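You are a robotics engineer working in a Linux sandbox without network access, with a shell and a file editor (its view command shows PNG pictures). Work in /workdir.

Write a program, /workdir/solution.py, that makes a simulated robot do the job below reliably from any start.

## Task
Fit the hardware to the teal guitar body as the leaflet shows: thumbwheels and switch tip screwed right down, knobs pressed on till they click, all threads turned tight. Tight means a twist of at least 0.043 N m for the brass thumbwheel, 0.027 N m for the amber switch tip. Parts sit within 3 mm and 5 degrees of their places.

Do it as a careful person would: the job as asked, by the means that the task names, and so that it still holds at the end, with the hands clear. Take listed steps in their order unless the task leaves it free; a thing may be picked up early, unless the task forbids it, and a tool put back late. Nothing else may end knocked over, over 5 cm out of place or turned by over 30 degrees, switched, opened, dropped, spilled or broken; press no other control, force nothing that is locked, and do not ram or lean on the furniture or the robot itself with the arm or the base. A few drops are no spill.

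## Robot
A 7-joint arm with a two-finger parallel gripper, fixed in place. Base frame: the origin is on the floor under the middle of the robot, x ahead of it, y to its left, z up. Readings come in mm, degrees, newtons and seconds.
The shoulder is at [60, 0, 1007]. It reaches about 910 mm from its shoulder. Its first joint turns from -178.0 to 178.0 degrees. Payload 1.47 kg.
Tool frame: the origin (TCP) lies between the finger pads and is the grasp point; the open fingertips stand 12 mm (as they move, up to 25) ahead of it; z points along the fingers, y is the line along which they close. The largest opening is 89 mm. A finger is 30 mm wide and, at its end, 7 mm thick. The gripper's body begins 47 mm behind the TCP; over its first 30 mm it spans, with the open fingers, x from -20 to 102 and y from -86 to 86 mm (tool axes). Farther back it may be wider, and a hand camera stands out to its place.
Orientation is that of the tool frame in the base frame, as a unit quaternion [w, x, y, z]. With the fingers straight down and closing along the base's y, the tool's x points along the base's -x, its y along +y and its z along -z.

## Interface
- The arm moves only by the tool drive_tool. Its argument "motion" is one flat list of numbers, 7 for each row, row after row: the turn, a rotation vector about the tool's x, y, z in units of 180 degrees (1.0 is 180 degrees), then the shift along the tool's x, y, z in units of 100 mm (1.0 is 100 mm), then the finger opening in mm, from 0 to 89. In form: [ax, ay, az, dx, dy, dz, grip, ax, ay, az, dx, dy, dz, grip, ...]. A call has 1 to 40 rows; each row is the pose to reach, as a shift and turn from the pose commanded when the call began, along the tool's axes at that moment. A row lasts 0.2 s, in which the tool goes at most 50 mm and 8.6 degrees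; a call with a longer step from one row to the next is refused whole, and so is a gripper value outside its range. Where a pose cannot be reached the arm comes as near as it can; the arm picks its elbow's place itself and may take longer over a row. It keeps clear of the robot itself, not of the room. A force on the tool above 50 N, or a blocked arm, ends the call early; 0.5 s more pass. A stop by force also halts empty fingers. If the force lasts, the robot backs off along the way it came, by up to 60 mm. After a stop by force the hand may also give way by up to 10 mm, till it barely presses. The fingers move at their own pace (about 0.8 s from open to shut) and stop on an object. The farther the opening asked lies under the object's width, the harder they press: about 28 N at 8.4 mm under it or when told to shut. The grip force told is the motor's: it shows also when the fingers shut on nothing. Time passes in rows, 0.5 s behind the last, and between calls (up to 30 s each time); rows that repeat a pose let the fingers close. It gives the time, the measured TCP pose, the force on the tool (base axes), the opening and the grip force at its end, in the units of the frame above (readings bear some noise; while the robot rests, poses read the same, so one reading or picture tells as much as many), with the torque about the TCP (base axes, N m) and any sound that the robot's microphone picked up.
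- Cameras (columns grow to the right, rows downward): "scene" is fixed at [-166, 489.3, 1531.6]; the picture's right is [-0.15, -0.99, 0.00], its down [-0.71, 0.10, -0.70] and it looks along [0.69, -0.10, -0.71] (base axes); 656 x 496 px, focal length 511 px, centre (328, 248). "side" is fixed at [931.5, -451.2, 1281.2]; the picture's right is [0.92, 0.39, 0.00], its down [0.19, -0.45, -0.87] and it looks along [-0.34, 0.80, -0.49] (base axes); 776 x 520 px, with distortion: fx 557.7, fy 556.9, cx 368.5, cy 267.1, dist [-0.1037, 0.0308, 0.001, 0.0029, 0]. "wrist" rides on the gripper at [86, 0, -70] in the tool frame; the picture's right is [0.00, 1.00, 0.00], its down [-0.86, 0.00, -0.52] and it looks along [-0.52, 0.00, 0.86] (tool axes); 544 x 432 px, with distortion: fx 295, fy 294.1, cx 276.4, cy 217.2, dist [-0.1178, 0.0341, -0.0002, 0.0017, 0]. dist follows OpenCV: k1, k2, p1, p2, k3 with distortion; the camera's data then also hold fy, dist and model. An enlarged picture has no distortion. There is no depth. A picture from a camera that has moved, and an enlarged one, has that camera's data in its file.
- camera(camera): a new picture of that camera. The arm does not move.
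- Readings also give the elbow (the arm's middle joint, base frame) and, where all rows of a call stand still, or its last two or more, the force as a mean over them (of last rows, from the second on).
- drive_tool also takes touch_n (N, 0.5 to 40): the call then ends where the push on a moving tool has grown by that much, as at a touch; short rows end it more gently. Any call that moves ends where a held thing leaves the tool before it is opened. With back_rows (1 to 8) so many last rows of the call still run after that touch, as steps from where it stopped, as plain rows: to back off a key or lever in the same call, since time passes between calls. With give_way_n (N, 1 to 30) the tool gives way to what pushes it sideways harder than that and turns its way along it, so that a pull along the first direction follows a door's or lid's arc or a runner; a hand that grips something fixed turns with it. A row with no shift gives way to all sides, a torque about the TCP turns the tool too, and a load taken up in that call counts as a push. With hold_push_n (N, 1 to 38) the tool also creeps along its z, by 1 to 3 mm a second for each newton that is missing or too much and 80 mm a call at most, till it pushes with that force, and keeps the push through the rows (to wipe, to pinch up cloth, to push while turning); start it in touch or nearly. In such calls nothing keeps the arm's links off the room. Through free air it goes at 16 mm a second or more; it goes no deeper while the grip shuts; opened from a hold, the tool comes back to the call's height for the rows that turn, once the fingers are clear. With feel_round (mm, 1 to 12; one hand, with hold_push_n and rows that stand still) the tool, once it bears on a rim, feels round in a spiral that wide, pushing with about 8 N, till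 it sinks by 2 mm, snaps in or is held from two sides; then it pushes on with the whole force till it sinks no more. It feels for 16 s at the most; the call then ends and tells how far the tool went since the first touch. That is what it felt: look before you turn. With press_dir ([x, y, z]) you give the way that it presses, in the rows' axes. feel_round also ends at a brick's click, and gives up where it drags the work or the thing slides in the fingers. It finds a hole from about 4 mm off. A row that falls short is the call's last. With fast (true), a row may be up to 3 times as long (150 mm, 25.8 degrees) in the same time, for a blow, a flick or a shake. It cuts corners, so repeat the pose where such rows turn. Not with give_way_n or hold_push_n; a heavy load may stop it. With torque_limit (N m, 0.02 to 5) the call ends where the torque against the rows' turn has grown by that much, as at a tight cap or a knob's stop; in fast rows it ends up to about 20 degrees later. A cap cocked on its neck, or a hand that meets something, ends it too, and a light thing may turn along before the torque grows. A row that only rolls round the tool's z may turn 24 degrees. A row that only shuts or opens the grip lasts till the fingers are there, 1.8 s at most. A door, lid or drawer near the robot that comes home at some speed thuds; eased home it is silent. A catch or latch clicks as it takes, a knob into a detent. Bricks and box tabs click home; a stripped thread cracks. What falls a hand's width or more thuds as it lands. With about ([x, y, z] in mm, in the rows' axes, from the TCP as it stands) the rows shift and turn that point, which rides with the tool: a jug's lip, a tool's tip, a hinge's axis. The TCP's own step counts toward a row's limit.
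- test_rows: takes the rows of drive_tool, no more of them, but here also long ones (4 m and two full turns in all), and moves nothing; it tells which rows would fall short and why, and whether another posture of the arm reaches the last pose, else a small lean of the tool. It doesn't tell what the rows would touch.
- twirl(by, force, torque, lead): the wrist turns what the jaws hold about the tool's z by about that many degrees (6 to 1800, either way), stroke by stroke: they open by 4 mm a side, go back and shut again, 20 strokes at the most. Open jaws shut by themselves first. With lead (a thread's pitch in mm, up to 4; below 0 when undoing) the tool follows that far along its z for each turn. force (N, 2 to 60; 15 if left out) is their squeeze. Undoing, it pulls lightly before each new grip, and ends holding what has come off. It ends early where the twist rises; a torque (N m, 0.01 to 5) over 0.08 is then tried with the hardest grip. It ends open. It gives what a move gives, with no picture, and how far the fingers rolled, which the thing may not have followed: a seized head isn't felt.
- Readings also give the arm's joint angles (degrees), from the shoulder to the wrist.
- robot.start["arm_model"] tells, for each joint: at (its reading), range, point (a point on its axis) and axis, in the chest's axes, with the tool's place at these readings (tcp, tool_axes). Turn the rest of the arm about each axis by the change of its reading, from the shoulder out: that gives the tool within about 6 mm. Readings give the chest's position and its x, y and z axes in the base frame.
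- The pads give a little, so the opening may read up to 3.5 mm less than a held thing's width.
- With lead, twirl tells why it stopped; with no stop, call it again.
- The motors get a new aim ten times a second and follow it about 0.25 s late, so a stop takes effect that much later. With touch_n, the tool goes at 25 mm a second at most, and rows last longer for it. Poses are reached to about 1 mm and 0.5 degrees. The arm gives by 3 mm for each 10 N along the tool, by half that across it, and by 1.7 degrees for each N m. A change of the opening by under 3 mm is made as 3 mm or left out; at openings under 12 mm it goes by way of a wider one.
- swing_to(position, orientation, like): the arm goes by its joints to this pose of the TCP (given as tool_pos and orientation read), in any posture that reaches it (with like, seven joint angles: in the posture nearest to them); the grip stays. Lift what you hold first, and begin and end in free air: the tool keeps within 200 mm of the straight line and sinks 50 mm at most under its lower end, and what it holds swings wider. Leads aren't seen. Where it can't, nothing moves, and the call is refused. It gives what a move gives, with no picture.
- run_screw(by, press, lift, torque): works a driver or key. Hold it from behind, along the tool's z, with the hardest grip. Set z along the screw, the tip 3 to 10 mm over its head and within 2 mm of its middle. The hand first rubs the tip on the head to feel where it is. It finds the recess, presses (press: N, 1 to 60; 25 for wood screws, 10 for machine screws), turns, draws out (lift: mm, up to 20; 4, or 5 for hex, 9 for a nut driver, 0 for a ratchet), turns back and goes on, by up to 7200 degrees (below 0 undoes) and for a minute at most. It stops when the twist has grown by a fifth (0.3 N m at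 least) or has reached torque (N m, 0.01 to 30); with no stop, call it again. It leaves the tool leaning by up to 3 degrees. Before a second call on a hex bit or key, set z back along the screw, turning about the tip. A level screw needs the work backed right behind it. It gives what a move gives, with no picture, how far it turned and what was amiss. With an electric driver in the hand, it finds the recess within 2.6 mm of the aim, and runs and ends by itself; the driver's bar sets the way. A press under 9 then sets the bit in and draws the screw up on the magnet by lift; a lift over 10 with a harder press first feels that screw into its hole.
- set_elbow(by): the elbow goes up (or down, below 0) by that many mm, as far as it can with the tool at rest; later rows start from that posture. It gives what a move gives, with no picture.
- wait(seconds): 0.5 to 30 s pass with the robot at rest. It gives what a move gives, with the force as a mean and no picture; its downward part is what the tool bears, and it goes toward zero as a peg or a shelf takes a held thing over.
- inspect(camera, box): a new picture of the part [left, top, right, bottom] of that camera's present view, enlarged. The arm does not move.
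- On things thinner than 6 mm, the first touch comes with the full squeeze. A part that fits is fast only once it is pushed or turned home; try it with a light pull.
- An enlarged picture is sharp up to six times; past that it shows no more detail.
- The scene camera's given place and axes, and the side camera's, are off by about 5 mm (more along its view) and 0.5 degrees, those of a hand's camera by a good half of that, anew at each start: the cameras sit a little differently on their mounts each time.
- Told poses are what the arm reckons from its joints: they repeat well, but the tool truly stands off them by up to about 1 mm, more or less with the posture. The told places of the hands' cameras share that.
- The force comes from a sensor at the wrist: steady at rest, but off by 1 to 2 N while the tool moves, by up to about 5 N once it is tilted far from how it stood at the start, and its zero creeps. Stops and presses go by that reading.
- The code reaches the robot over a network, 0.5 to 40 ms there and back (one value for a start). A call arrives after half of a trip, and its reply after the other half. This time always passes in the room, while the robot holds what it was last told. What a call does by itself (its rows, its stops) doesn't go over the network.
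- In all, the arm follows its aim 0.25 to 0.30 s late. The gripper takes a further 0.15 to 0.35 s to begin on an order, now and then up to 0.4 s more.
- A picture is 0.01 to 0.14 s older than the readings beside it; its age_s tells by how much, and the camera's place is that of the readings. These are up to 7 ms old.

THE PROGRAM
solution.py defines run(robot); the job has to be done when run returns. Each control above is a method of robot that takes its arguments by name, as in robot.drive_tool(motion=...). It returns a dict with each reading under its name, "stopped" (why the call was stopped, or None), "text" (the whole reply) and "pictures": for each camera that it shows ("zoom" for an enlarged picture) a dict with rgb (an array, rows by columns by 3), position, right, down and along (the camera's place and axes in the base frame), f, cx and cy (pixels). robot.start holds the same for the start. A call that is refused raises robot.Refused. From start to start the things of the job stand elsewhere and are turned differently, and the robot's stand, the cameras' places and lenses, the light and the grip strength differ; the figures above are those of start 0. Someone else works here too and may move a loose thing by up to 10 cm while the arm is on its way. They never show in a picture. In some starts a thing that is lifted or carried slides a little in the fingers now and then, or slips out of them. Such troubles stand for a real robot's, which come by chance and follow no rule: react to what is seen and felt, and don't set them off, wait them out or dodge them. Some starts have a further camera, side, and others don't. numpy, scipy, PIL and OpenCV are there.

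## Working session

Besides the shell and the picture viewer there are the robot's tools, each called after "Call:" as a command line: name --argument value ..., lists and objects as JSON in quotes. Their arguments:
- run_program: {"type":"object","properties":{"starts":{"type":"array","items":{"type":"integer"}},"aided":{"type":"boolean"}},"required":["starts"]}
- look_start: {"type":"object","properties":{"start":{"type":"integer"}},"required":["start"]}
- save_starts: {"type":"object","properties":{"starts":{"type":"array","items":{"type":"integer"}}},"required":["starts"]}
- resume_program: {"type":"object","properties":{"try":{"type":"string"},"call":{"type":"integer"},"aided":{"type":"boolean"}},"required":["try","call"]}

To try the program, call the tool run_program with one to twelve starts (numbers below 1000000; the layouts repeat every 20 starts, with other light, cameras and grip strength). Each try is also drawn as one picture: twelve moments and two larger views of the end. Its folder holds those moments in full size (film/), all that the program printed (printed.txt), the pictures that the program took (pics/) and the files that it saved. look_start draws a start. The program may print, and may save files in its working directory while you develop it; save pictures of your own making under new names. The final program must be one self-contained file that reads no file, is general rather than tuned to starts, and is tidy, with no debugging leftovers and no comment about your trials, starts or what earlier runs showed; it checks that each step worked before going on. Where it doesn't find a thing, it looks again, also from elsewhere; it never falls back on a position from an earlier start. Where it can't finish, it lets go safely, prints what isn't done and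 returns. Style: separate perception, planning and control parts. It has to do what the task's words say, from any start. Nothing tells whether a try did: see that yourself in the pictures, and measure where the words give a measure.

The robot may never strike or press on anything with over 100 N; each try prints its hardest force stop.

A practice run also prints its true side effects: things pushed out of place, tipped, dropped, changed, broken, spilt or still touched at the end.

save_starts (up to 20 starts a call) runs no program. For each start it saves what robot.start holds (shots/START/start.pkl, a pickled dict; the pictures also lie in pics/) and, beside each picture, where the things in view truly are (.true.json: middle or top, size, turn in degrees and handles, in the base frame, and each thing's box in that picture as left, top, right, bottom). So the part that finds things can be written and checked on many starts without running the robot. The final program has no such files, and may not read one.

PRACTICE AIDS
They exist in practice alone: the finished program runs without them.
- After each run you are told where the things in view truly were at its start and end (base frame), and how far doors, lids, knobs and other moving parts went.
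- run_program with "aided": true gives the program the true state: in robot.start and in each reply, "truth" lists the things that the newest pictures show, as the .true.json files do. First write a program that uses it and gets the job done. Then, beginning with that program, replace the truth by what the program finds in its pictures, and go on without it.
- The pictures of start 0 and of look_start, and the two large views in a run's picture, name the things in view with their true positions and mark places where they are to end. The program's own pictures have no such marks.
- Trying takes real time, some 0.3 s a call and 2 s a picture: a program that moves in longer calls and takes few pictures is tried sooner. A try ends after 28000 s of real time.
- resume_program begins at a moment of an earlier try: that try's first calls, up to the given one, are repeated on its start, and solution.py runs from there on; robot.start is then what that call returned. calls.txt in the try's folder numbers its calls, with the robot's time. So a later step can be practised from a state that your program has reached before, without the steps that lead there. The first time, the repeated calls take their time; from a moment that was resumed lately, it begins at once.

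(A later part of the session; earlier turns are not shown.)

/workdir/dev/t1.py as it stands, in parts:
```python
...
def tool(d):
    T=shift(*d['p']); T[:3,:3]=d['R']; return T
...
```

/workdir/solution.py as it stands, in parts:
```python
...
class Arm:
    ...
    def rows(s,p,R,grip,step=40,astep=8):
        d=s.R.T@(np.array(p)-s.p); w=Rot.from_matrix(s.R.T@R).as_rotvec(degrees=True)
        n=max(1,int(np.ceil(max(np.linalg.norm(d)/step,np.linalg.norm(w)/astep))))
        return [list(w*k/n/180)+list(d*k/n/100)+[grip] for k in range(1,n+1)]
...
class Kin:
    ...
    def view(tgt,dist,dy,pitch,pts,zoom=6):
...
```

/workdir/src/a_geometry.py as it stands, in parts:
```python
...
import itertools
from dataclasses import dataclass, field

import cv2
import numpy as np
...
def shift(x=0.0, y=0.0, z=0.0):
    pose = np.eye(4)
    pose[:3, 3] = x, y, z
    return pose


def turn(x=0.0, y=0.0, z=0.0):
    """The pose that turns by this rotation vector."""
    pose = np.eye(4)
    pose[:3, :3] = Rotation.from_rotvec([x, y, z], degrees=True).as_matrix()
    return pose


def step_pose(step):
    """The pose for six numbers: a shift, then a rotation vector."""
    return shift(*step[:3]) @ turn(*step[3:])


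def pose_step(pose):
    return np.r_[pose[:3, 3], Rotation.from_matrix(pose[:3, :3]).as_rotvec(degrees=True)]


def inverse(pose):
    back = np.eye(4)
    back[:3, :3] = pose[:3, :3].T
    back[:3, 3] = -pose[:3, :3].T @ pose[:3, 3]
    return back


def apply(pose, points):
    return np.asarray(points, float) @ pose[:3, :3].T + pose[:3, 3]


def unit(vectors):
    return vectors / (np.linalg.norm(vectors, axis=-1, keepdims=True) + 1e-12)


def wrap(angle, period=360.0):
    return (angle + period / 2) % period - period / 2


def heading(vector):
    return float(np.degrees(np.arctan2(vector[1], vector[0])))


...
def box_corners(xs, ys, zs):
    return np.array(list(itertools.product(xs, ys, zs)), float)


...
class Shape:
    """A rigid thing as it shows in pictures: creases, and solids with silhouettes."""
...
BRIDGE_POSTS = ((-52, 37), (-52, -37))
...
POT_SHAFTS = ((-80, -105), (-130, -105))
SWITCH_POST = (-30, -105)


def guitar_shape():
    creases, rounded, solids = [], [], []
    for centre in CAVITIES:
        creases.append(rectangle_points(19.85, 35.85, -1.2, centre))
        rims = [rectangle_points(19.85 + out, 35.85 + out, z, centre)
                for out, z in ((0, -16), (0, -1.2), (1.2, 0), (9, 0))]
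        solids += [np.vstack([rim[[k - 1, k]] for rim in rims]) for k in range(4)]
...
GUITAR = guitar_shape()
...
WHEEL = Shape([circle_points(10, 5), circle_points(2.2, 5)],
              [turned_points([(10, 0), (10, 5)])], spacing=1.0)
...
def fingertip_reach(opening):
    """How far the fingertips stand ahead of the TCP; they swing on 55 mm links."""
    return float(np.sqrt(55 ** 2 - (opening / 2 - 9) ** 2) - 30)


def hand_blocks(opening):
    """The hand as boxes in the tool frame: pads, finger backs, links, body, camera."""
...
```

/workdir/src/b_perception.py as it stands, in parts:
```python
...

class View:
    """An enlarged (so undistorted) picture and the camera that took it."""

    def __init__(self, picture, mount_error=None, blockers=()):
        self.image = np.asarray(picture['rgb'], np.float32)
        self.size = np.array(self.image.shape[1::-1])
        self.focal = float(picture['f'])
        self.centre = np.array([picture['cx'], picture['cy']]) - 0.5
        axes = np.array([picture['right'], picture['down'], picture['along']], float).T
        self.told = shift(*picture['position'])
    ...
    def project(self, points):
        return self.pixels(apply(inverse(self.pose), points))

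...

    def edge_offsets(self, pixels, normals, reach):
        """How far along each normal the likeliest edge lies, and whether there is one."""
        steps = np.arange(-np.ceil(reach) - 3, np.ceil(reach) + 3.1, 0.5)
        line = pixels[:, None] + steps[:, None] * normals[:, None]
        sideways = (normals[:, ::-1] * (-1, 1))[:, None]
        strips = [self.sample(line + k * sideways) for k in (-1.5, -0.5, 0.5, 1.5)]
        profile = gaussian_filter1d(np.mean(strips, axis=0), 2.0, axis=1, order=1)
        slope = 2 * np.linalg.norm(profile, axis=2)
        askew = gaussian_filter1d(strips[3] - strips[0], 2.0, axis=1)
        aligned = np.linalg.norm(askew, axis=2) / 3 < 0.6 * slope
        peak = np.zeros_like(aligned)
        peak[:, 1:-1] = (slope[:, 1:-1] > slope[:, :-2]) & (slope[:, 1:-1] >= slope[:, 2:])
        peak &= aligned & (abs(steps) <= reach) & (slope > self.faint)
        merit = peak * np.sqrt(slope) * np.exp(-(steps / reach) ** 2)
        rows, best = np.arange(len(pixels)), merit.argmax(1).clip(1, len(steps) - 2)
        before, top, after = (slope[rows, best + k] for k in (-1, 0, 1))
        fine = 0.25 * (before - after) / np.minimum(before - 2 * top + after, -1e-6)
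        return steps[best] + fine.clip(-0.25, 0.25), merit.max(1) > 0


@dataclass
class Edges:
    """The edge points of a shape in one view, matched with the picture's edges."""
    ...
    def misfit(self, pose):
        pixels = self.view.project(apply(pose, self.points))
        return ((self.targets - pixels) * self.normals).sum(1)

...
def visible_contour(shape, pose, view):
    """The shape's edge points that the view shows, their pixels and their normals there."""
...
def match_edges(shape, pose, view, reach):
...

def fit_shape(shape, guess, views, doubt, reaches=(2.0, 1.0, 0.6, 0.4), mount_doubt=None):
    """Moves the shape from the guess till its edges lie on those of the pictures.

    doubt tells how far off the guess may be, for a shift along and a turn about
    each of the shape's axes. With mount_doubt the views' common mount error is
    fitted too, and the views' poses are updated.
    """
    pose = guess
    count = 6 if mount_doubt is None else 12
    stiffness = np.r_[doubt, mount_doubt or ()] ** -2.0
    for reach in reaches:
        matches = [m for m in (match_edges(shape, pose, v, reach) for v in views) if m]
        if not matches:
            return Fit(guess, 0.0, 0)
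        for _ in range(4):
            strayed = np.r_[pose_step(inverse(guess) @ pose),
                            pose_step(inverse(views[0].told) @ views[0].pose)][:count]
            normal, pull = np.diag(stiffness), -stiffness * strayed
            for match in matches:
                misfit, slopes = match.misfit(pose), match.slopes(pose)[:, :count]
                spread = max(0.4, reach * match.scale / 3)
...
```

View /workdir/view/t.png

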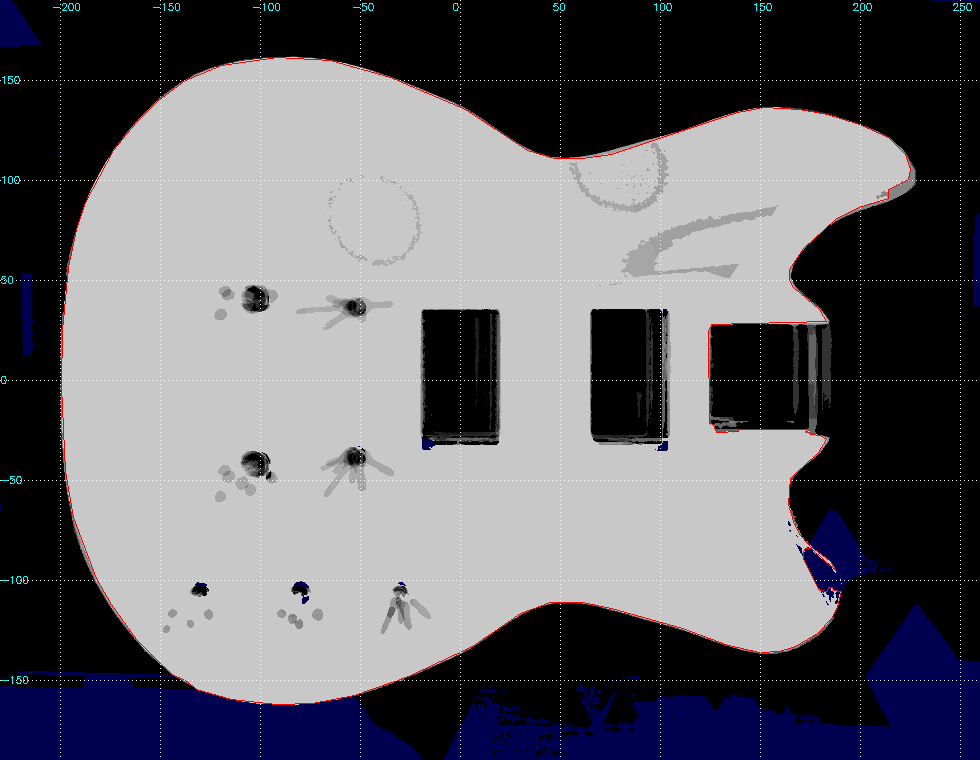

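```bash
cd /workdir/src; python3 - <<'EOF'
s=open('a_geometry.py').read()
s=s.replace('''SWITCH_POST = (-30, -105)
''','''SWITCH_POST = (-30, -105)
FLANK = [(-200, 0), (-199, 30), (-195, 62), (-188, 89), (-174, 115), (-151, 140), (-120, 158),
         (-90, 162), (-60, 159), (-30, 150), (2, 136), (34, 115), (47, 111), (61, 111),
         (76, 113), (138, 134), (155, 136)]
HORNS = [(184, 133), (214, 122), (227, 105), (221, 94), (188, 80), (166, 58), (166, 46),
         (184, 29), (184, -29), (164, -52), (170, -78), (186, -94), (190, -104), (186, -119),
         (170, -133)]
OUTLINE = np.array(FLANK + HORNS + [(x, -y) for x, y in FLANK[:0:-1]], float)
''')
open('a_geometry.py','w').write(s)
s=open('b_perception.py').read()
s=s.replace('''    def edge_offsets(''','''    @cached_property
    def edge_field(self):
        return edge_field(self.image, self.faint)

    def edge_offsets(''')
s=s.replace('''class View:
''','''def edge_field(image, faint):
    """For each pixel, the doubled direction of its colour edge; near zero where there is none."""
    smooth = cv2.GaussianBlur(image, (0, 0), 0.8)
    across, down = (cv2.Sobel(smooth, cv2.CV_32F, *order, scale=1 / 8) for order in ((1, 0), (0, 1)))
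    xx, yy, xy = (across * across).sum(2), (down * down).sum(2), (across * down).sum(2)
    return np.dstack([xx - yy, 2 * xy]) / (xx + yy + (2.5 * faint) ** 2)[:, :, None]


def doubled(normals):
    return np.c_[normals[:, 0] ** 2 - normals[:, 1] ** 2, 2 * normals[:, 0] * normals[:, 1]]


class View:
''')
s=s.replace('''@dataclass
class Fit:''','''def match_shifted(shape, pose, view, reach):
    """Matches the whole contour at once, at the shift in the picture that suits it best."""
    points, pixels, normals = visible_contour(shape, pose, view)
    if len(points) < 6:
        return None
    scale = view.focal / np.median(apply(inverse(view.pose) @ pose, points)[:, 2])
    stride = max(1.0, reach * scale / 12)
    steps = np.arange(-12, 13) * stride
    shifts = np.array([s for s in itertools.product(steps, steps) if np.hypot(*s) <= reach * scale])
    places = (pixels + shifts[:, None]).astype(np.float32)
    edges = cv2.remap(cv2.GaussianBlur(view.edge_field, (0, 0), stride),
                      places[..., 0], places[..., 1], cv2.INTER_LINEAR)
    merit = (edges * doubled(normals)).sum((1, 2))
    merit *= 1 - 0.15 * (shifts ** 2).sum(1) / (reach * scale) ** 2
    return Edges(view, points, normals, pixels + shifts[merit.argmax()],
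                 np.ones(len(points), bool), scale)


@dataclass
class Fit:''')
s=s.replace('''def fit_shape(shape, guess, views, doubt, reaches=(2.0, 1.0, 0.6, 0.4), mount_doubt=None):''','''def fit_shape(shape, guess, views, doubt, search=0.0, reaches=(1.5, 1.0, 0.6, 0.4), mount_doubt=None):''')
s=s.replace('''    for reach in reaches:
        matches = [m for m in (match_edges(shape, pose, v, reach) for v in views) if m]
''','''    rounds = [(match_shifted, search)] * bool(search) + [(match_edges, reach) for reach in reaches]
    for matcher, reach in rounds:
        matches = [m for m in (matcher(shape, pose, view, reach) for view in views) if m]
''')
open('b_perception.py','w').write(s)
s=open('a_geometry.py').read()
s=s.replace("from dataclasses import dataclass, field\n","from dataclasses import dataclass, field\nfrom functools import cached_property, lru_cache\n")
s+='''

@lru_cache(maxsize=None)
def hand_shape(opening):
    """The parts of the hand that can hide things from its camera."""
    return Shape(solids=[box_corners(*block) for block in hand_blocks(opening)[2:]])
'''
open('a_geometry.py','w').write(s)
EOF
cat > c_planning.py <<'EOF'


# =============================================================================
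# Planning
# =============================================================================

def tool_pose(position, yaw, pitch=0.0):
    """Fingers down, the camera's side toward yaw, and the fingers leaning that way by pitch."""
    return shift(*position) @ turn(z=yaw) @ turn(x=180) @ turn(y=pitch)


class Kinematics:
    """The arm's joints, from the model that the robot tells."""

    def __init__(self, start):
        model = start['arm_model']
        chest = shift(*start['chest position'])
        chest[:3, :3] = np.array(start['chest axes']).T
        self.zero = np.array(model['at'])
        self.low, self.high = np.array(model['range']).T
        self.points = apply(chest, model['point'])
        self.axes = unit(np.array(model['axis']) @ chest[:3, :3].T)
        self.tool = chest @ shift(*model['tcp'])
        self.tool[:3, :3] = Rotation.from_matrix(
            chest[:3, :3] @ np.array(model['tool_axes']).T).as_matrix()
        self.shoulder = self.points[0]

    def forward(self, joints):
        """The tool's pose, and a point and the direction of each joint's axis."""
        turns = Rotation.from_rotvec(self.axes * (joints - self.zero)[:, None], degrees=True)
        pose, points, axes = np.eye(4), [], []
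        for point, axis, matrix in zip(self.points, self.axes, turns.as_matrix()):
            points.append(apply(pose, point))
            axes.append(pose[:3, :3] @ axis)
            link = shift(*(point - matrix @ point))
            link[:3, :3] = matrix
            pose = pose @ link
        return pose @ self.tool, np.array(points), np.array(axes)

    def bearing(self, position):
        return heading(np.asarray(position) - self.shoulder)

    def solve(self, target):
        """Joint angles, elbow up and well inside their ranges, or None."""
        bearing = self.bearing(target[:3, 3])
        roll = wrap(bearing - heading(np.cross(target[:3, 1], (0, 0, -1))))
        joints = np.array([bearing, 20, 0, 80, 0, 70, roll], float)
        low, high = self.low + 8, self.high - 8
        low[3] = 32
        for _ in range(40):
            pose, points, axes = self.forward(joints)
            error = np.r_[(target - pose)[:3, 3] / 300,
                          Rotation.from_matrix(target[:3, :3] @ pose[:3, :3].T).as_rotvec()]
            if np.linalg.norm(error) < 1e-3:
                return joints
            slopes = np.vstack([np.cross(axes, pose[:3, 3] - points).T / 300, axes.T])
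            step = np.degrees(slopes.T @ np.linalg.solve(slopes @ slopes.T + 1e-3 * np.eye(6), error))
            joints = np.clip(joints + step * min(1, 20 / abs(step).max()), low, high)
        return None
EOF
cat > d_control.py <<'EOF'


# =============================================================================
# Control
# =============================================================================

def reading_pose(reply):
    w, x, y, z = reply['orientation']
    pose = shift(*reply['tool_pos'])
    pose[:3, :3] = Rotation.from_quat([x, y, z, w]).as_matrix()
    return pose


def between(start, end, share):
    """The pose on the straight way from start to end."""
    pose = start @ turn(*share * pose_step(inverse(start) @ end)[3:])
    pose[:3, 3] = start[:3, 3] + share * (end - start)[:3, 3]
    return pose


class Arm:
    """Moves the tool by poses in the base frame and keeps the latest readings."""

    def __init__(self, robot):
        self.robot = robot
        self.read(robot.start)
        self.aim = self.pose
        self.grip = min(89.0, self.opening)

    def read(self, reply):
        self.reply = reply
        self.pose = reading_pose(reply)
        self.joints = np.array(reply['joint angles'])
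        self.force = np.array(reply['force'])
        self.torque = np.array(reply['ft_torque'])
        self.opening = reply['gripper_width']
        self.squeeze = reply['finger_force']
        return reply

    def follow(self, poses, **options):
        """Sends the poses as rows. Returns whether the tool went the whole way."""
        for first in range(0, len(poses), 40):
            steps = [pose_step(inverse(self.aim) @ pose) for pose in poses[first:first + 40]]
            motion = [float(n) for s in steps for n in (*s[3:] / 180, *s[:3] / 100, self.grip)]
            reply = self.read(self.robot.drive_tool(motion=motion, **options))
            self.aim = self.aim @ step_pose(steps[-1])
            miss = pose_step(inverse(self.aim) @ self.pose)
            if reply['stopped'] or np.linalg.norm(miss[:3]) > 4 or np.linalg.norm(miss[3:]) > 2:
                self.aim = self.pose
                return False
        return True

    def move(self, *targets, stride=40.0, rest=0, **options):
        """Goes straight from target to target, by at most stride in a row."""
        poses, start = [], self.aim
        for target in targets:
            step = pose_step(inverse(start) @ target)
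            count = int(max(np.linalg.norm(step[:3]) / stride, np.linalg.norm(step[3:]) / 8)) + 1
            poses += [between(start, target, (k + 1) / count) for k in range(count)]
            start = target
        return self.follow(poses + [start] * rest, **options)

    def set_grip(self, opening):
        self.grip = float(np.clip(opening, 0, 89))
        self.follow([self.aim] * 3)

    def wait(self, seconds=0.5):
        self.read(self.robot.wait(seconds=seconds))

    def swing(self, target, joints):
        x, y, z, w = Rotation.from_matrix(target[:3, :3]).as_quat().tolist()
        self.read(self.robot.swing_to(position=target[:3, 3].tolist(), orientation=[w, x, y, z],
                                      like=joints.tolist()))
        self.aim = self.pose

    def settle(self, target, tolerance=0.35, tries=6):
        """Corrects the aim till the measured pose is level with the target, sideways."""
        for _ in range(tries):
            miss = (target - self.pose)[:3, 3]
            if np.hypot(*miss[:2]) < tolerance and abs(miss[2]) < 1.0:
                break
            self.move(between(self.aim, target @ inverse(self.pose) @ self.aim, 0.7), rest=1)


class Camera:
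    """The hand's camera, with the error of its mount once that is known."""

    def __init__(self, arm):
        self.arm = arm
        picture = arm.robot.start['pictures']['wrist']
        self.wide = View(picture)
        self.told_mount = inverse(arm.pose) @ self.wide.told
        self.error = np.eye(4)

    @property
    def mount(self):
        return self.told_mount @ self.error

    def look(self, points=None, blockers=()):
        """A picture that is enlarged as far as it still holds the points."""
        size = self.wide.size
        low, high = np.zeros(2), size
        if points is not None:
            pixels = self.wide.pixels(apply(inverse(self.arm.pose @ self.mount), points))
            pixels = pixels.clip(0, size)
            half = size / 2 * np.clip((np.ptp(pixels, axis=0) / size).max(), 1 / 6, 1)
            middle = np.clip((pixels.min(0) + pixels.max(0)) / 2, half, size - half)
            low, high = middle - half, middle + half
        reply = self.arm.robot.inspect(camera='wrist', box=[int(n) for n in (*low, *high)])
        hand = hand_shape(round(self.arm.opening)), self.arm.pose
        return View(reply['pictures']['zoom'], self.error, [hand, *blockers])

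    def aimed(self, point, distance, yaw, pitch):
        """The tool's pose at which the point lies in the middle of the picture."""
        pose = tool_pose((0, 0, 0), yaw, pitch)
        return shift(*(point - apply(pose @ self.mount, (0, 0, distance)))) @ pose
EOF
cat > ../dev/harness.py <<'EOF'


# ---------------- development harness (not part of the final program)
import pickle, time, sys, os
np.set_printoptions(suppress=True,precision=2,linewidth=170)
SKIP=('time','tool_pos','orientation','force','ft_torque','gripper_width','finger_force','joint angles','elbow','chest position','chest axes')
class Spy:
    def __init__(s,robot): s.r=robot; s.start=robot.start; s.Refused=robot.Refused; s.n=0; s.truth=robot.start.get('truth')
    def __getattr__(s,name):
        def call(**kw):
            s.n+=1
            r=getattr(s.r,name)(**kw)
            if r.get('truth'): s.truth=r['truth']
            if 'tool_pos' in r:
                k={a:(b if a!='motion' else f'{len(b)//7}r g{b[-1]:.1f}') for a,b in kw.items() if a not in('position','orientation','like')}
                extra=[l for l in r['text'].split('\n') if l.split(':')[0] not in SKIP]
                print(f"   [{s.n}] {name[:5]} {' '.join(f'{a}={b}' if a!='motion' else b for a,b in k.items())} t{r['time']} p{r['tool_pos']} F{r['force']} T{r['ft_torque']} w{r['gripper_width']}/{r['finger_force']} q{np.round(r['joint angles']).astype(int).tolist()}".replace(', ',','),extra or '',r['stopped'] or '')
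            return r
        return call
def overlay(view,items):
    im=view.image[:,:,::-1].astype(np.uint8).copy()
    for shape,pose in items:
        m=match_edges(shape,pose,view,0.5)
        if m is None: continue
        ok=m.found&(abs(m.misfit(pose))<0.5+0.2*m.scale)
        for u,o in zip(view.project(apply(pose,m.points)),ok):
            cv2.circle(im,(int(u[0]*16),int(u[1]*16)),12,(255,0,255) if o else (255,255,0),-1,cv2.LINE_AA,4)
    return im
SHOWN=[0]
def show(tag,views,items):
    SHOWN[0]+=1
    cv2.imwrite(f'o{SHOWN[0]:03d}_{tag}.jpg',np.hstack([cv2.copyMakeBorder(overlay(v,items),0,520-v.size[1],0,0,0)[:max(u.size[1] for u in views)] for v in views]),[1,92])
def peek(robot,tag,point,half=45,cam='scene'):
    v=View(robot.start['pictures'][cam]); u=v.project(np.array(point,float)); h=half*v.focal/np.linalg.norm(v.pose[:3,3]-point)
    try: r=robot.inspect(camera=cam,box=[int(x) for x in (*(u-[1.3*h,h]),*(u+[1.3*h,h]))])
    except Exception as e: print('peek',e); return
    SHOWN[0]+=1; cv2.imwrite(f'o{SHOWN[0]:03d}_{tag}.jpg',r['pictures']['zoom']['rgb'][:,:,::-1],[1,92])
EOF
cat > ../dev/e0.py <<'EOF'

def raised(pose,dz): return shift(z=dz)@pose
class X:
    def __init__(s,robot):
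        s.robot=Spy(robot); s.arm=Arm(s.robot); s.kin=Kinematics(robot.start); s.cam=Camera(s.arm); s.T=robot.start['truth']
        b=s.T[0]; s.G=shift(*b['centre'][:2],782)@turn(z=b['yaw'])@shift(x=-13.5); s.yaw=b['yaw']
    def true(s,name,k=0):
        t=[t for t in s.T if name in t['name']][k]; return shift(*t['centre'][:2],t['foot_top_z'][0])@turn(z=t['yaw'])
    def travel(s,T,z=850):
        a=s.arm; z=max(z,min(a.aim[2,3],T[2,3]))
        a.move(raised(a.aim,max(0,z-a.aim[2,3])),raised(T,max(0,z-T[2,3])),T,rest=2)
    def calibrate(s):
        a,cam=s.arm,s.cam; c=apply(s.G,(-60,-30,0)); views=[]
        T=cam.aimed(c,260,s.yaw+90,15); a.swing(raised(T,60),s.kin.solve(raised(T,60)))
        pts=apply(s.G,box_corners((-140,25),(-115,50),(0,20)))
        for dy,p,d in ((0,25,260),(0,-10,200),(80,0,200),(150,0,200),(-70,0,200),(-140,0,200)):
            T=cam.aimed(c,d,s.yaw+90+dy,p)
            if dy==-70: a.move(cam.aimed(c,d,s.yaw+130,0))
            a.move(T,rest=2); views.append(cam.look(pts))
        f=fit_shape(GUITAR,s.G,views,[5,5,5,.1,.1,2],search=8,mount_doubt=(3,3,3,.3,.3,.3))
        cam.error=inverse(views[0].told)@views[0].pose; s.G=f.pose
        print('calib',pose_step(cam.error),pose_step(f.pose),f.score); show('cal',views[:3],[(GUITAR,s.G)]); show('cal',views[3:],[(GUITAR,s.G)])
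        a.move(cam.aimed(c,200,s.yaw+90,0))
    def measure(s,shape,guess,T,doubt=(3,3,.5,.5,.5,3),pad=6):
        s.travel(T); pts=np.vstack([q.points for q in shape.solids]); pts=box_corners(*zip(pts.min(0)-pad,pts.max(0)+pad))
        v=s.cam.look(apply(guess,pts)); f=fit_shape(shape,guess,[v],doubt,search=3)
        print('measure',pose_step(f.pose),pose_step(inverse(guess)@f.pose),round(f.score,2),f.count); show('m',[v],[(shape,f.pose)]); return f.pose
    def inhand(s,shape,H,doubt=(1,1,1,2,2,2),pad=4):
        pts=np.vstack([q.points for q in shape.solids]); pts=box_corners(*zip(pts.min(0)-pad,pts.max(0)+pad))
        guess=s.arm.pose@H
        v=s.cam.look(apply(guess,pts)); f=fit_shape(shape,guess,[v],doubt,search=2)
        N=inverse(s.arm.pose)@f.pose
        print('inhand',N[:3,3],pose_step(inverse(guess)@f.pose),round(f.score,2),f.count); show('h',[v],[(shape,f.pose)]); return N
    def reguitar(s,pts,blockers):
        v=s.cam.look(apply(s.G,pts),blockers); f=fit_shape(GUITAR,s.G,[v],[1,1,.2,.02,.02,.1],search=1.5,reaches=(.8,.5,.4))
        print('guitar',pose_step(inverse(s.G)@f.pose),round(f.score,2),f.count); show('g',[v],[(GUITAR,f.pose)]); return f.pose
EOF
cat > ../dev/e1.py <<'EOF'

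def run(robot):
    x=X(robot); a=x.arm; x.calibrate()
    W=x.true('thumbwheel',1); yaw=x.yaw+90
    a.set_grip(32)
    tip=fingertip_reach(20)
    W=x.measure(WHEEL,W,tool_pose(W[:3,3]+(0,0,tip+30),yaw))
    T=tool_pose(W[:3,3]+(0,0,tip-1.5),yaw)
    a.move(raised(T,8),rest=1); a.move(T,touch_n=4,rest=1); a.settle(T)
    H=inverse(a.pose)@W; print('H',H[:3,3])
    a.set_grip(14); a.wait(); peek(x.robot,'grip',W[:3,3])
    a.move(raised(a.aim,12),stride=4); 
    goal=x.G@shift(*BRIDGE_POSTS[1],24)
    x.travel(tool_pose(goal[:3,3]+(0,0,tip+10),yaw),z=860)
    H=x.inhand(WHEEL,H)
    G=x.reguitar(box_corners((-67,-37),(-52,-22),(0,30)),[(WHEEL,a.pose@H)])
    goal=G@shift(*BRIDGE_POSTS[1],24)
    T=tool_pose((0,0,0),yaw); T=shift(*(goal[:3,3]-apply(T,H[:3,3])))@T
    print('T',T[:3,3])
    a.move(raised(T,2),rest=1); a.settle(raised(T,2)); a.wait()
    a.move(raised(a.aim,-8),stride=1,touch_n=4); a.wait(); print('depth',a.pose[:3,3]-T[:3,3])
    peek(x.robot,'on',goal[:3,3])
    for k in range(3):
        a.read(x.robot.twirl(by=360,force=15,lead=0.7)); print('depth',a.pose[:3,3]-T[:3,3])
        peek(x.robot,'on',goal[:3,3])
EOF
cat > ../dev/mk.sh <<'EOF'
#!/bin/bash
# usage: mk.sh dev files...   builds a development solution.py
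cd /workdir; cat src/[a-z]_*.py dev/harness.py $(for f in "$@"; do echo dev/$f.py; done) > solution.py; python3 -m py_compile solution.py
EOF
chmod +x ../dev/mk.sh; ../dev/mk.sh e0 e1
```

```text
(no output)
```

Call:
run_program --starts '[4]' --aided true

```text
start 4: the program ran to its end; ended at 122 s after 45 calls; force stops 0; side effects: none; picture: runs/006_start4/film.png
truly, at the start (base frame, mm): teal guitar body middle [421.0, -123.0, 773.0], turned -88.0 degrees; black bridge pickup middle [490.0, -410.0, 761.0], turned -90.0 degrees; cream pickup ring middle [370.0, -410.0, 752.0], turned -90.0 degrees; gold neck pickup middle [536.0, -487.0, 761.0], turned 63.0 degrees; cream pickup ring middle [311.0, -531.0, 750.0], turned -47.0 degrees; six-saddle bridge middle [478.0, 219.0, 755.0], turned 3.0 degrees; black tailpiece middle [524.0, 222.0, 754.0], turned 3.0 degrees; white control plate middle [332.0, 212.0, 757.0], turned -87.0 degrees; brass thumbwheel middle [432.0, 257.0, 757.0], turned -87.0 degrees; black dome knob middle [383.0, 269.0, 757.0], turned -87.0 degrees; brass thumbwheel middle [436.0, 177.0, 757.0], turned -87.0 degrees; black dome knob middle [386.0, 215.0, 757.0], turned -87.0 degrees; amber switch tip middle [389.0, 160.0, 757.0], turned -87.0 degrees; guitar hardware leaflet middle [794.0, -158.0, 873.0], turned -84.0 degrees; pickup board middle [430.0, -450.0, 744.0], turned -90.0 degrees
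truly, at the end (base frame, mm): teal guitar body middle [421.0, -124.0, 773.0], turned -88.0 degrees; black bridge pickup middle [490.0, -410.0, 761.0], turned -90.0 degrees; cream pickup ring middle [370.0, -410.0, 752.0], turned -90.0 degrees; gold neck pickup middle [536.0, -487.0, 761.0], turned 63.0 degrees; cream pickup ring middle [311.0, -531.0, 750.0], turned -47.0 degrees; six-saddle bridge middle [478.0, 219.0, 755.0], turned 3.0 degrees; black tailpiece middle [524.0, 221.0, 754.0], turned 3.0 degrees; white control plate middle [332.0, 211.0, 757.0], turned -87.0 degrees; brass thumbwheel middle [432.0, 256.0, 757.0], turned -87.0 degrees; black dome knob middle [383.0, 269.0, 757.0], turned -87.0 degrees; brass thumbwheel middle [382.0, -59.0, 791.0], turned 75.0 degrees; black dome knob middle [386.0, 214.0, 757.0], turned -87.0 degrees; amber switch tip middle [389.0, 159.0, 757.0], turned -87.0 degrees; hardware board middle [422.0, 216.0, 750.0], turned -87.0 degrees; pickup board middle [430.0, -450.0, 744.0], turned -90.0 degrees; guitar hardware leaflet middle [794.0, -158.0, 873.0], turned -84.0 degrees
ow a turn about the tool's z of: [230.0, -170.0]"] 
   [30] drive 2r g14.0 t44.6 p[382.5,-58.3,832.1] F[0.0,-0.3,0.1] T[0.03,-0.01,0.01] w19.4/21.2 q[-14,-14,4,156,2,37,-13] ["joints allow a turn about the tool's z of: [230.0, -170.0]"] 
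   [31] drive 2r g14.0 t45.6 p[382.5,-58.3,832.0] F[0.0,-0.3,0.0] T[0.03,-0.02,0.01] w19.4/21.2 q[-14,-14,4,156,2,37,-13] ["joints allow a turn about the tool's z of: [230.0, -170.0]"] 
   [32] drive 2r g14.0 t46.5 p[381.4,-58.9,831.9] F[0.0,-0.3,0.0] T[0.03,-0.02,0.01] w19.4/21.4 q[-14,-14,4,156,2,37,-13] ["joints allow a turn about the tool's z of: [230.0, -170.0]"] 
   [33] drive 2r g14.0 t47.5 p[381.4,-58.9,831.9] F[0.0,-0.2,0.1] T[0.03,-0.02,0.01] w19.4/21.2 q[-14,-14,4,156,2,37,-13] ["joints allow a turn about the tool's z of: [230.0, -170.0]"] 
   [34] drive 2r g14.0 t48.4 p[382.4,-58.4,831.9] F[0.0,-0.3,-0.1] T[0.04,-0.02,0.0] w19.4/21.3 q[-14,-13,4,156,2,38,-13] ["joints allow a turn about the tool's z of: [230.0, -170.0]"] 
   [35] drive 2r g14.0 t49.4 p[382.2,-58.4,832.0] F[0.0,-0.3,-0.2] T[0.04,-0.02,0.01] w19.4/21.3 q[-14,-14,4,156,2,37,-14] ["joints allow a turn about the tool's z of: [230.0, -170.0]"] 
   [36] wait seconds=0.5 t50.4 p[382.2,-58.4,831.9] F[0.0,-0.2,-0.2] T[0.02,-0.02,0.02] w19.4/20.8 q[-14,-14,4,156,2,37,-14] ['mean force: [0.06, -0.25, -0.21]'] 
   [37] drive 8r g14.0 touch_n=4 t52.5 p[382.2,-58.5,824.1] F[0.0,-0.3,0.1] T[0.03,0.01,0.01] w19.4/21.8 q[-14,-12,4,157,1,36,-14] ["joints allow a turn about the tool's z of: [230.0, -170.0]"] 
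   [38] wait seconds=0.5 t53.5 p[382.2,-58.5,824.1] F[0.1,-0.3,-0.1] T[0.03,0.0,0.02] w19.4/20.9 q[-14,-12,4,157,1,36,-14] ['mean force: [0.1, -0.25, -0.05]'] 
depth [ 0.24  0.04 -5.87]
   [40] twirl by=360 force=15 lead=0.7 t74.5 p[382.1,-58.7,820.0] F[0.2,-0.4,0.1] T[0.03,-0.04,0.01] w3.6/25.6 q[-33,-12,24,157,9,35,11] ['mean force: [0.1, -0.36, 0.21]', 'fingers rolled: 210.0', 'strokes: 2', 'stopped: the grip shut on nothing'] the grip shut on nothing
depth [ 0.14 -0.16 -9.97]
   [42] twirl by=360 force=15 lead=0.7 t93.8 p[382.0,-59.0,819.5] F[0.0,-0.3,-0.2] T[0.04,0.0,0.0] w13.0/0.1 q[-68,-21,61,156,30,39,175] ['mean force: [0.11, -0.33, -0.11]', 'fingers rolled: 360.0', 'strokes: 3'] 
depth [  0.04  -0.46 -10.47]
   [44] twirl by=360 force=15 lead=0.7 t121.7 p[381.7,-59.4,818.8] F[0.1,-0.3,-0.1] T[0.04,0.0,0.01] w13.0/0.0 q[-68,-21,62,156,31,39,175] ['mean force: [0.18, -0.46, -0.16]', 'fingers rolled: 360.0', 'strokes: 3'] 
depth [ -0.26  -0.86 -11.17]
```

```bash
cd /workdir; d=$(ls -d runs/*|tail -1); cat $d/printed.txt | head -n -12 | cut -c1-260; ls $d
```

```text
   [1] swing  t4.1 p[395.7,-51.5,1001.7] F[-0.4,-0.3,0.3] T[0.04,-0.05,0.02] w88.9/0.0 q[-9,-39,-1,150,2,55,-13]  
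   [2] drive 4r g88.9 t5.4 p[367.7,-52.0,941.0] F[-0.7,-0.4,0.3] T[0.05,-0.09,0.02] w88.9/0.1 q[-9,-51,-5,170,4,37,-17] ['mean force: [-0.78, -0.36, 0.01]', "joints allow a turn about the tool's z of: [50.0, -210.0]"] 
   [4] drive 7r g88.9 t7.4 p[423.2,-50.4,878.0] F[0.2,0.0,-0.1] T[-0.02,0.03,0.0] w88.9/0.0 q[-9,-5,2,137,-1,58,-9] ['mean force: [0.28, 0.01, -0.12]', "joints allow a turn about the tool's z of: [180.0, -160.0]"] 
   [6] drive 13r g88.9 t10.6 p[392.0,-33.2,883.5] F[0.2,-0.2,0.0] T[0.04,0.03,0.0] w88.9/0.1 q[0,-20,-6,151,-2,48,-86] ['mean force: [0.2, -0.07, 0.03]', "joints allow a turn about the tool's z of: [310.0, -130.0]"] 
   [8] drive 11r g88.9 t13.4 p[373.7,-41.0,883.2] F[0.1,-0.3,0.0] T[0.04,0.0,-0.01] w88.9/0.1 q[11,-25,-19,154,-10,50,-152] ['mean force: [0.0, -0.13, -0.05]', "joints allow a turn about the tool's z of: [360.0, -60.0]"] 
   [10] drive 14r g88.9 t16.8 p[402.5,-39.1,883.6] F[0.1,-0.2,0.2] T[0.04,0.0,0.01] w88.9/0.1 q[-4,-18,-2,150,-1,48,-48] ["joints allow a turn about the tool's z of: [270.0, -170.0]"] 
   [11] drive 16r g88.9 t20.5 p[394.4,-66.6,882.8] F[-0.1,-0.2,-0.1] T[0.02,-0.01,0.0] w88.9/0.0 q[-24,-19,12,150,6,48,52] ['mean force: [-0.07, -0.24, 0.01]', "joints allow a turn about the tool's z of: [170.0, -240.0]"] 
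   [13] drive 11r g88.9 t23.3 p[374.7,-61.1,883.2] F[0.1,-0.1,0.0] T[0.01,0.0,0.01] w88.9/0.0 q[-34,-24,23,154,12,50,117] ['mean force: [0.14, -0.09, -0.08]', "joints allow a turn about the tool's z of: [100.0, -350.0]"] 
calib [ 2.96  0.39 -3.59  0.16 -0.38  0.5 ] [ 420.38 -110.54  783.5    -0.11   -0.24  -88.49] 0.7628330084470435
   [15] drive 18r g88.9 t27.9 p[403.6,-49.2,879.5] F[-0.2,-0.1,0.1] T[0.02,-0.04,0.01] w88.9/0.0 q[-11,-16,3,149,1,47,-11] ["joints allow a turn about the tool's z of: [230.0, -170.0]"] 
   [16] drive 3r g32.0 t29.8 p[403.9,-49.0,879.7] F[-0.1,-0.1,0.0] T[0.01,-0.03,0.01] w32.0/0.0 q[-11,-16,3,149,1,47,-11] ['mean force: [-0.05, -0.12, 0.1]', "joints allow a turn about the tool's z of: [230.0, -170.0]"] 
   [17] drive 11r g32.0 t32.6 p[435.8,178.2,810.7] F[-0.2,-0.1,0.1] T[-0.01,-0.06,0.0] w32.0/0.1 q[3,6,22,140,-4,35,26] ['mean force: [0.06, -0.08, -0.13]', "joints allow a turn about the tool's z of: [150.0, -240.0]"] 
measure [436.01 175.68 755.51  -0.18   0.17 -87.04] [ 1.32 -0.05  0.51 -0.22  0.   -0.04] 0.95 147
   [19] drive 2r g32.0 t33.6 p[436.4,177.0,787.6] F[0.1,-0.2,0.0] T[0.03,0.0,0.01] w32.0/0.1 q[4,10,21,140,-7,31,28] ["joints allow a turn about the tool's z of: [150.0, -240.0]"] 
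   [20] drive 2r g32.0 touch_n=4 t34.7 p[436.3,177.0,779.7] F[0.2,-0.2,0.0] T[0.02,0.01,0.0] w32.0/0.0 q[4,11,20,140,-8,30,29] ["joints allow a turn about the tool's z of: [150.0, -240.0]"] 
   [21] drive 2r g32.0 t35.6 p[435.9,175.4,778.9] F[0.0,-0.2,0.0] T[0.03,-0.01,0.0] w32.0/0.1 q[4,11,20,140,-8,30,29] ["joints allow a turn about the tool's z of: [150.0, -240.0]"] 
H [ 0.08 -0.28 23.39]
   [22] drive 3r g14.0 t37.4 p[435.9,175.4,778.9] F[0.1,-0.4,0.1] T[0.05,-0.01,-0.01] w20.2/21.9 q[4,11,20,140,-8,30,29] ['mean force: [0.02, -0.27, 0.03]', "joints allow a turn about the tool's z of: [150.0, -240.0]"] 
   [23] wait seconds=0.5 t38.4 p[435.9,175.4,778.9] F[0.1,-0.3,0.1] T[0.04,0.0,-0.01] w20.2/21.4 q[4,11,20,140,-8,30,29] ['mean force: [0.01, -0.4, 0.04]'] 
   [25] drive 3r g14.0 t39.6 p[436.0,175.4,790.9] F[0.0,-0.3,0.0] T[0.03,-0.03,0.0] w20.2/22.1 q[4,9,21,140,-6,32,28] ["joints allow a turn about the tool's z of: [150.0, -240.0]"] 
   [26] drive 12r g14.0 t42.5 p[381.6,-58.4,842.5] F[0.0,-0.2,-0.2] T[0.03,-0.02,0.01] w19.4/21.0 q[-14,-16,4,156,2,40,-13] ['mean force: [0.12, -0.24, -0.37]', "joints allow a turn about the tool's z of: [230.0, -170.0]"] 
inhand [ 0.14  0.9  22.73] [ 1.18  0.04  0.66 -0.27 -0.34  0.06] 1.0 101
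guitar [ 0.01  0.14 -0.01  0.   -0.   -0.  ] 0.94 47
T [381.96 -58.54 829.97]
   [29] drive 2r g14.0 t43.7 p[381.9,-57.7,832.0] F[0.1,-0.2,0.1] T[0.01,-0.01,0.0] w19.4/20.8 q[-14,-14,4,156,2,37,-13] ["joints allow a turn about the tool's z of: [230.0, -170.0]"] 
   [30] drive 2r g14.0 t44.6 p[382.5,-58.3,832.1] F[0.0,-0.3,0.1] T[0.03,-0.01,0.01] w19.4/21.2 q[-14,-14,4,156,2,37,-13] ["joints allow a turn about the tool's z of: [230.0, -170.0]"] 
   [31] drive 2r g14.0 t45.6 p[382.5,-58.3,832.0] F[0.0,-0.3,0.0] T[0.03,-0.02,0.01] w19.4/21.2 q[-14,-14,4,156,2,37,-13] ["joints allow a turn about the tool's z of: [230.0, -170.0]"] 
   [32] drive 2r g14.0 t46.5 p[381.4,-58.9,831.9] F[0.0,-0.3,0.0] T[0.03,-0.02,0.01] w19.4/21.4 q[-14,-14,4,156,2,37,-13] ["joints allow a turn about the tool's z of: [230.0, -170.0]"] 
   [33] drive 2r g14.0 t47.5 p[381.4,-58.9,831.9] F[0.0,-0.2,0.1] T[0.03,-0.02,0.01] w19.4/21.2 q[-14,-14,4,156,2,37,-13] ["joints allow a turn about the tool's z of: [230.0, -170.0]"] 
calls.txt
film
film.png
o001_cal.jpg
o002_cal.jpg
o003_m.jpg
o004_grip.jpg
o005_h.jpg
o006_g.jpg
o007_on.jpg
o008_on.jpg
o009_on.jpg
o010_on.jpg
pics
printed.txt
solution.py
```

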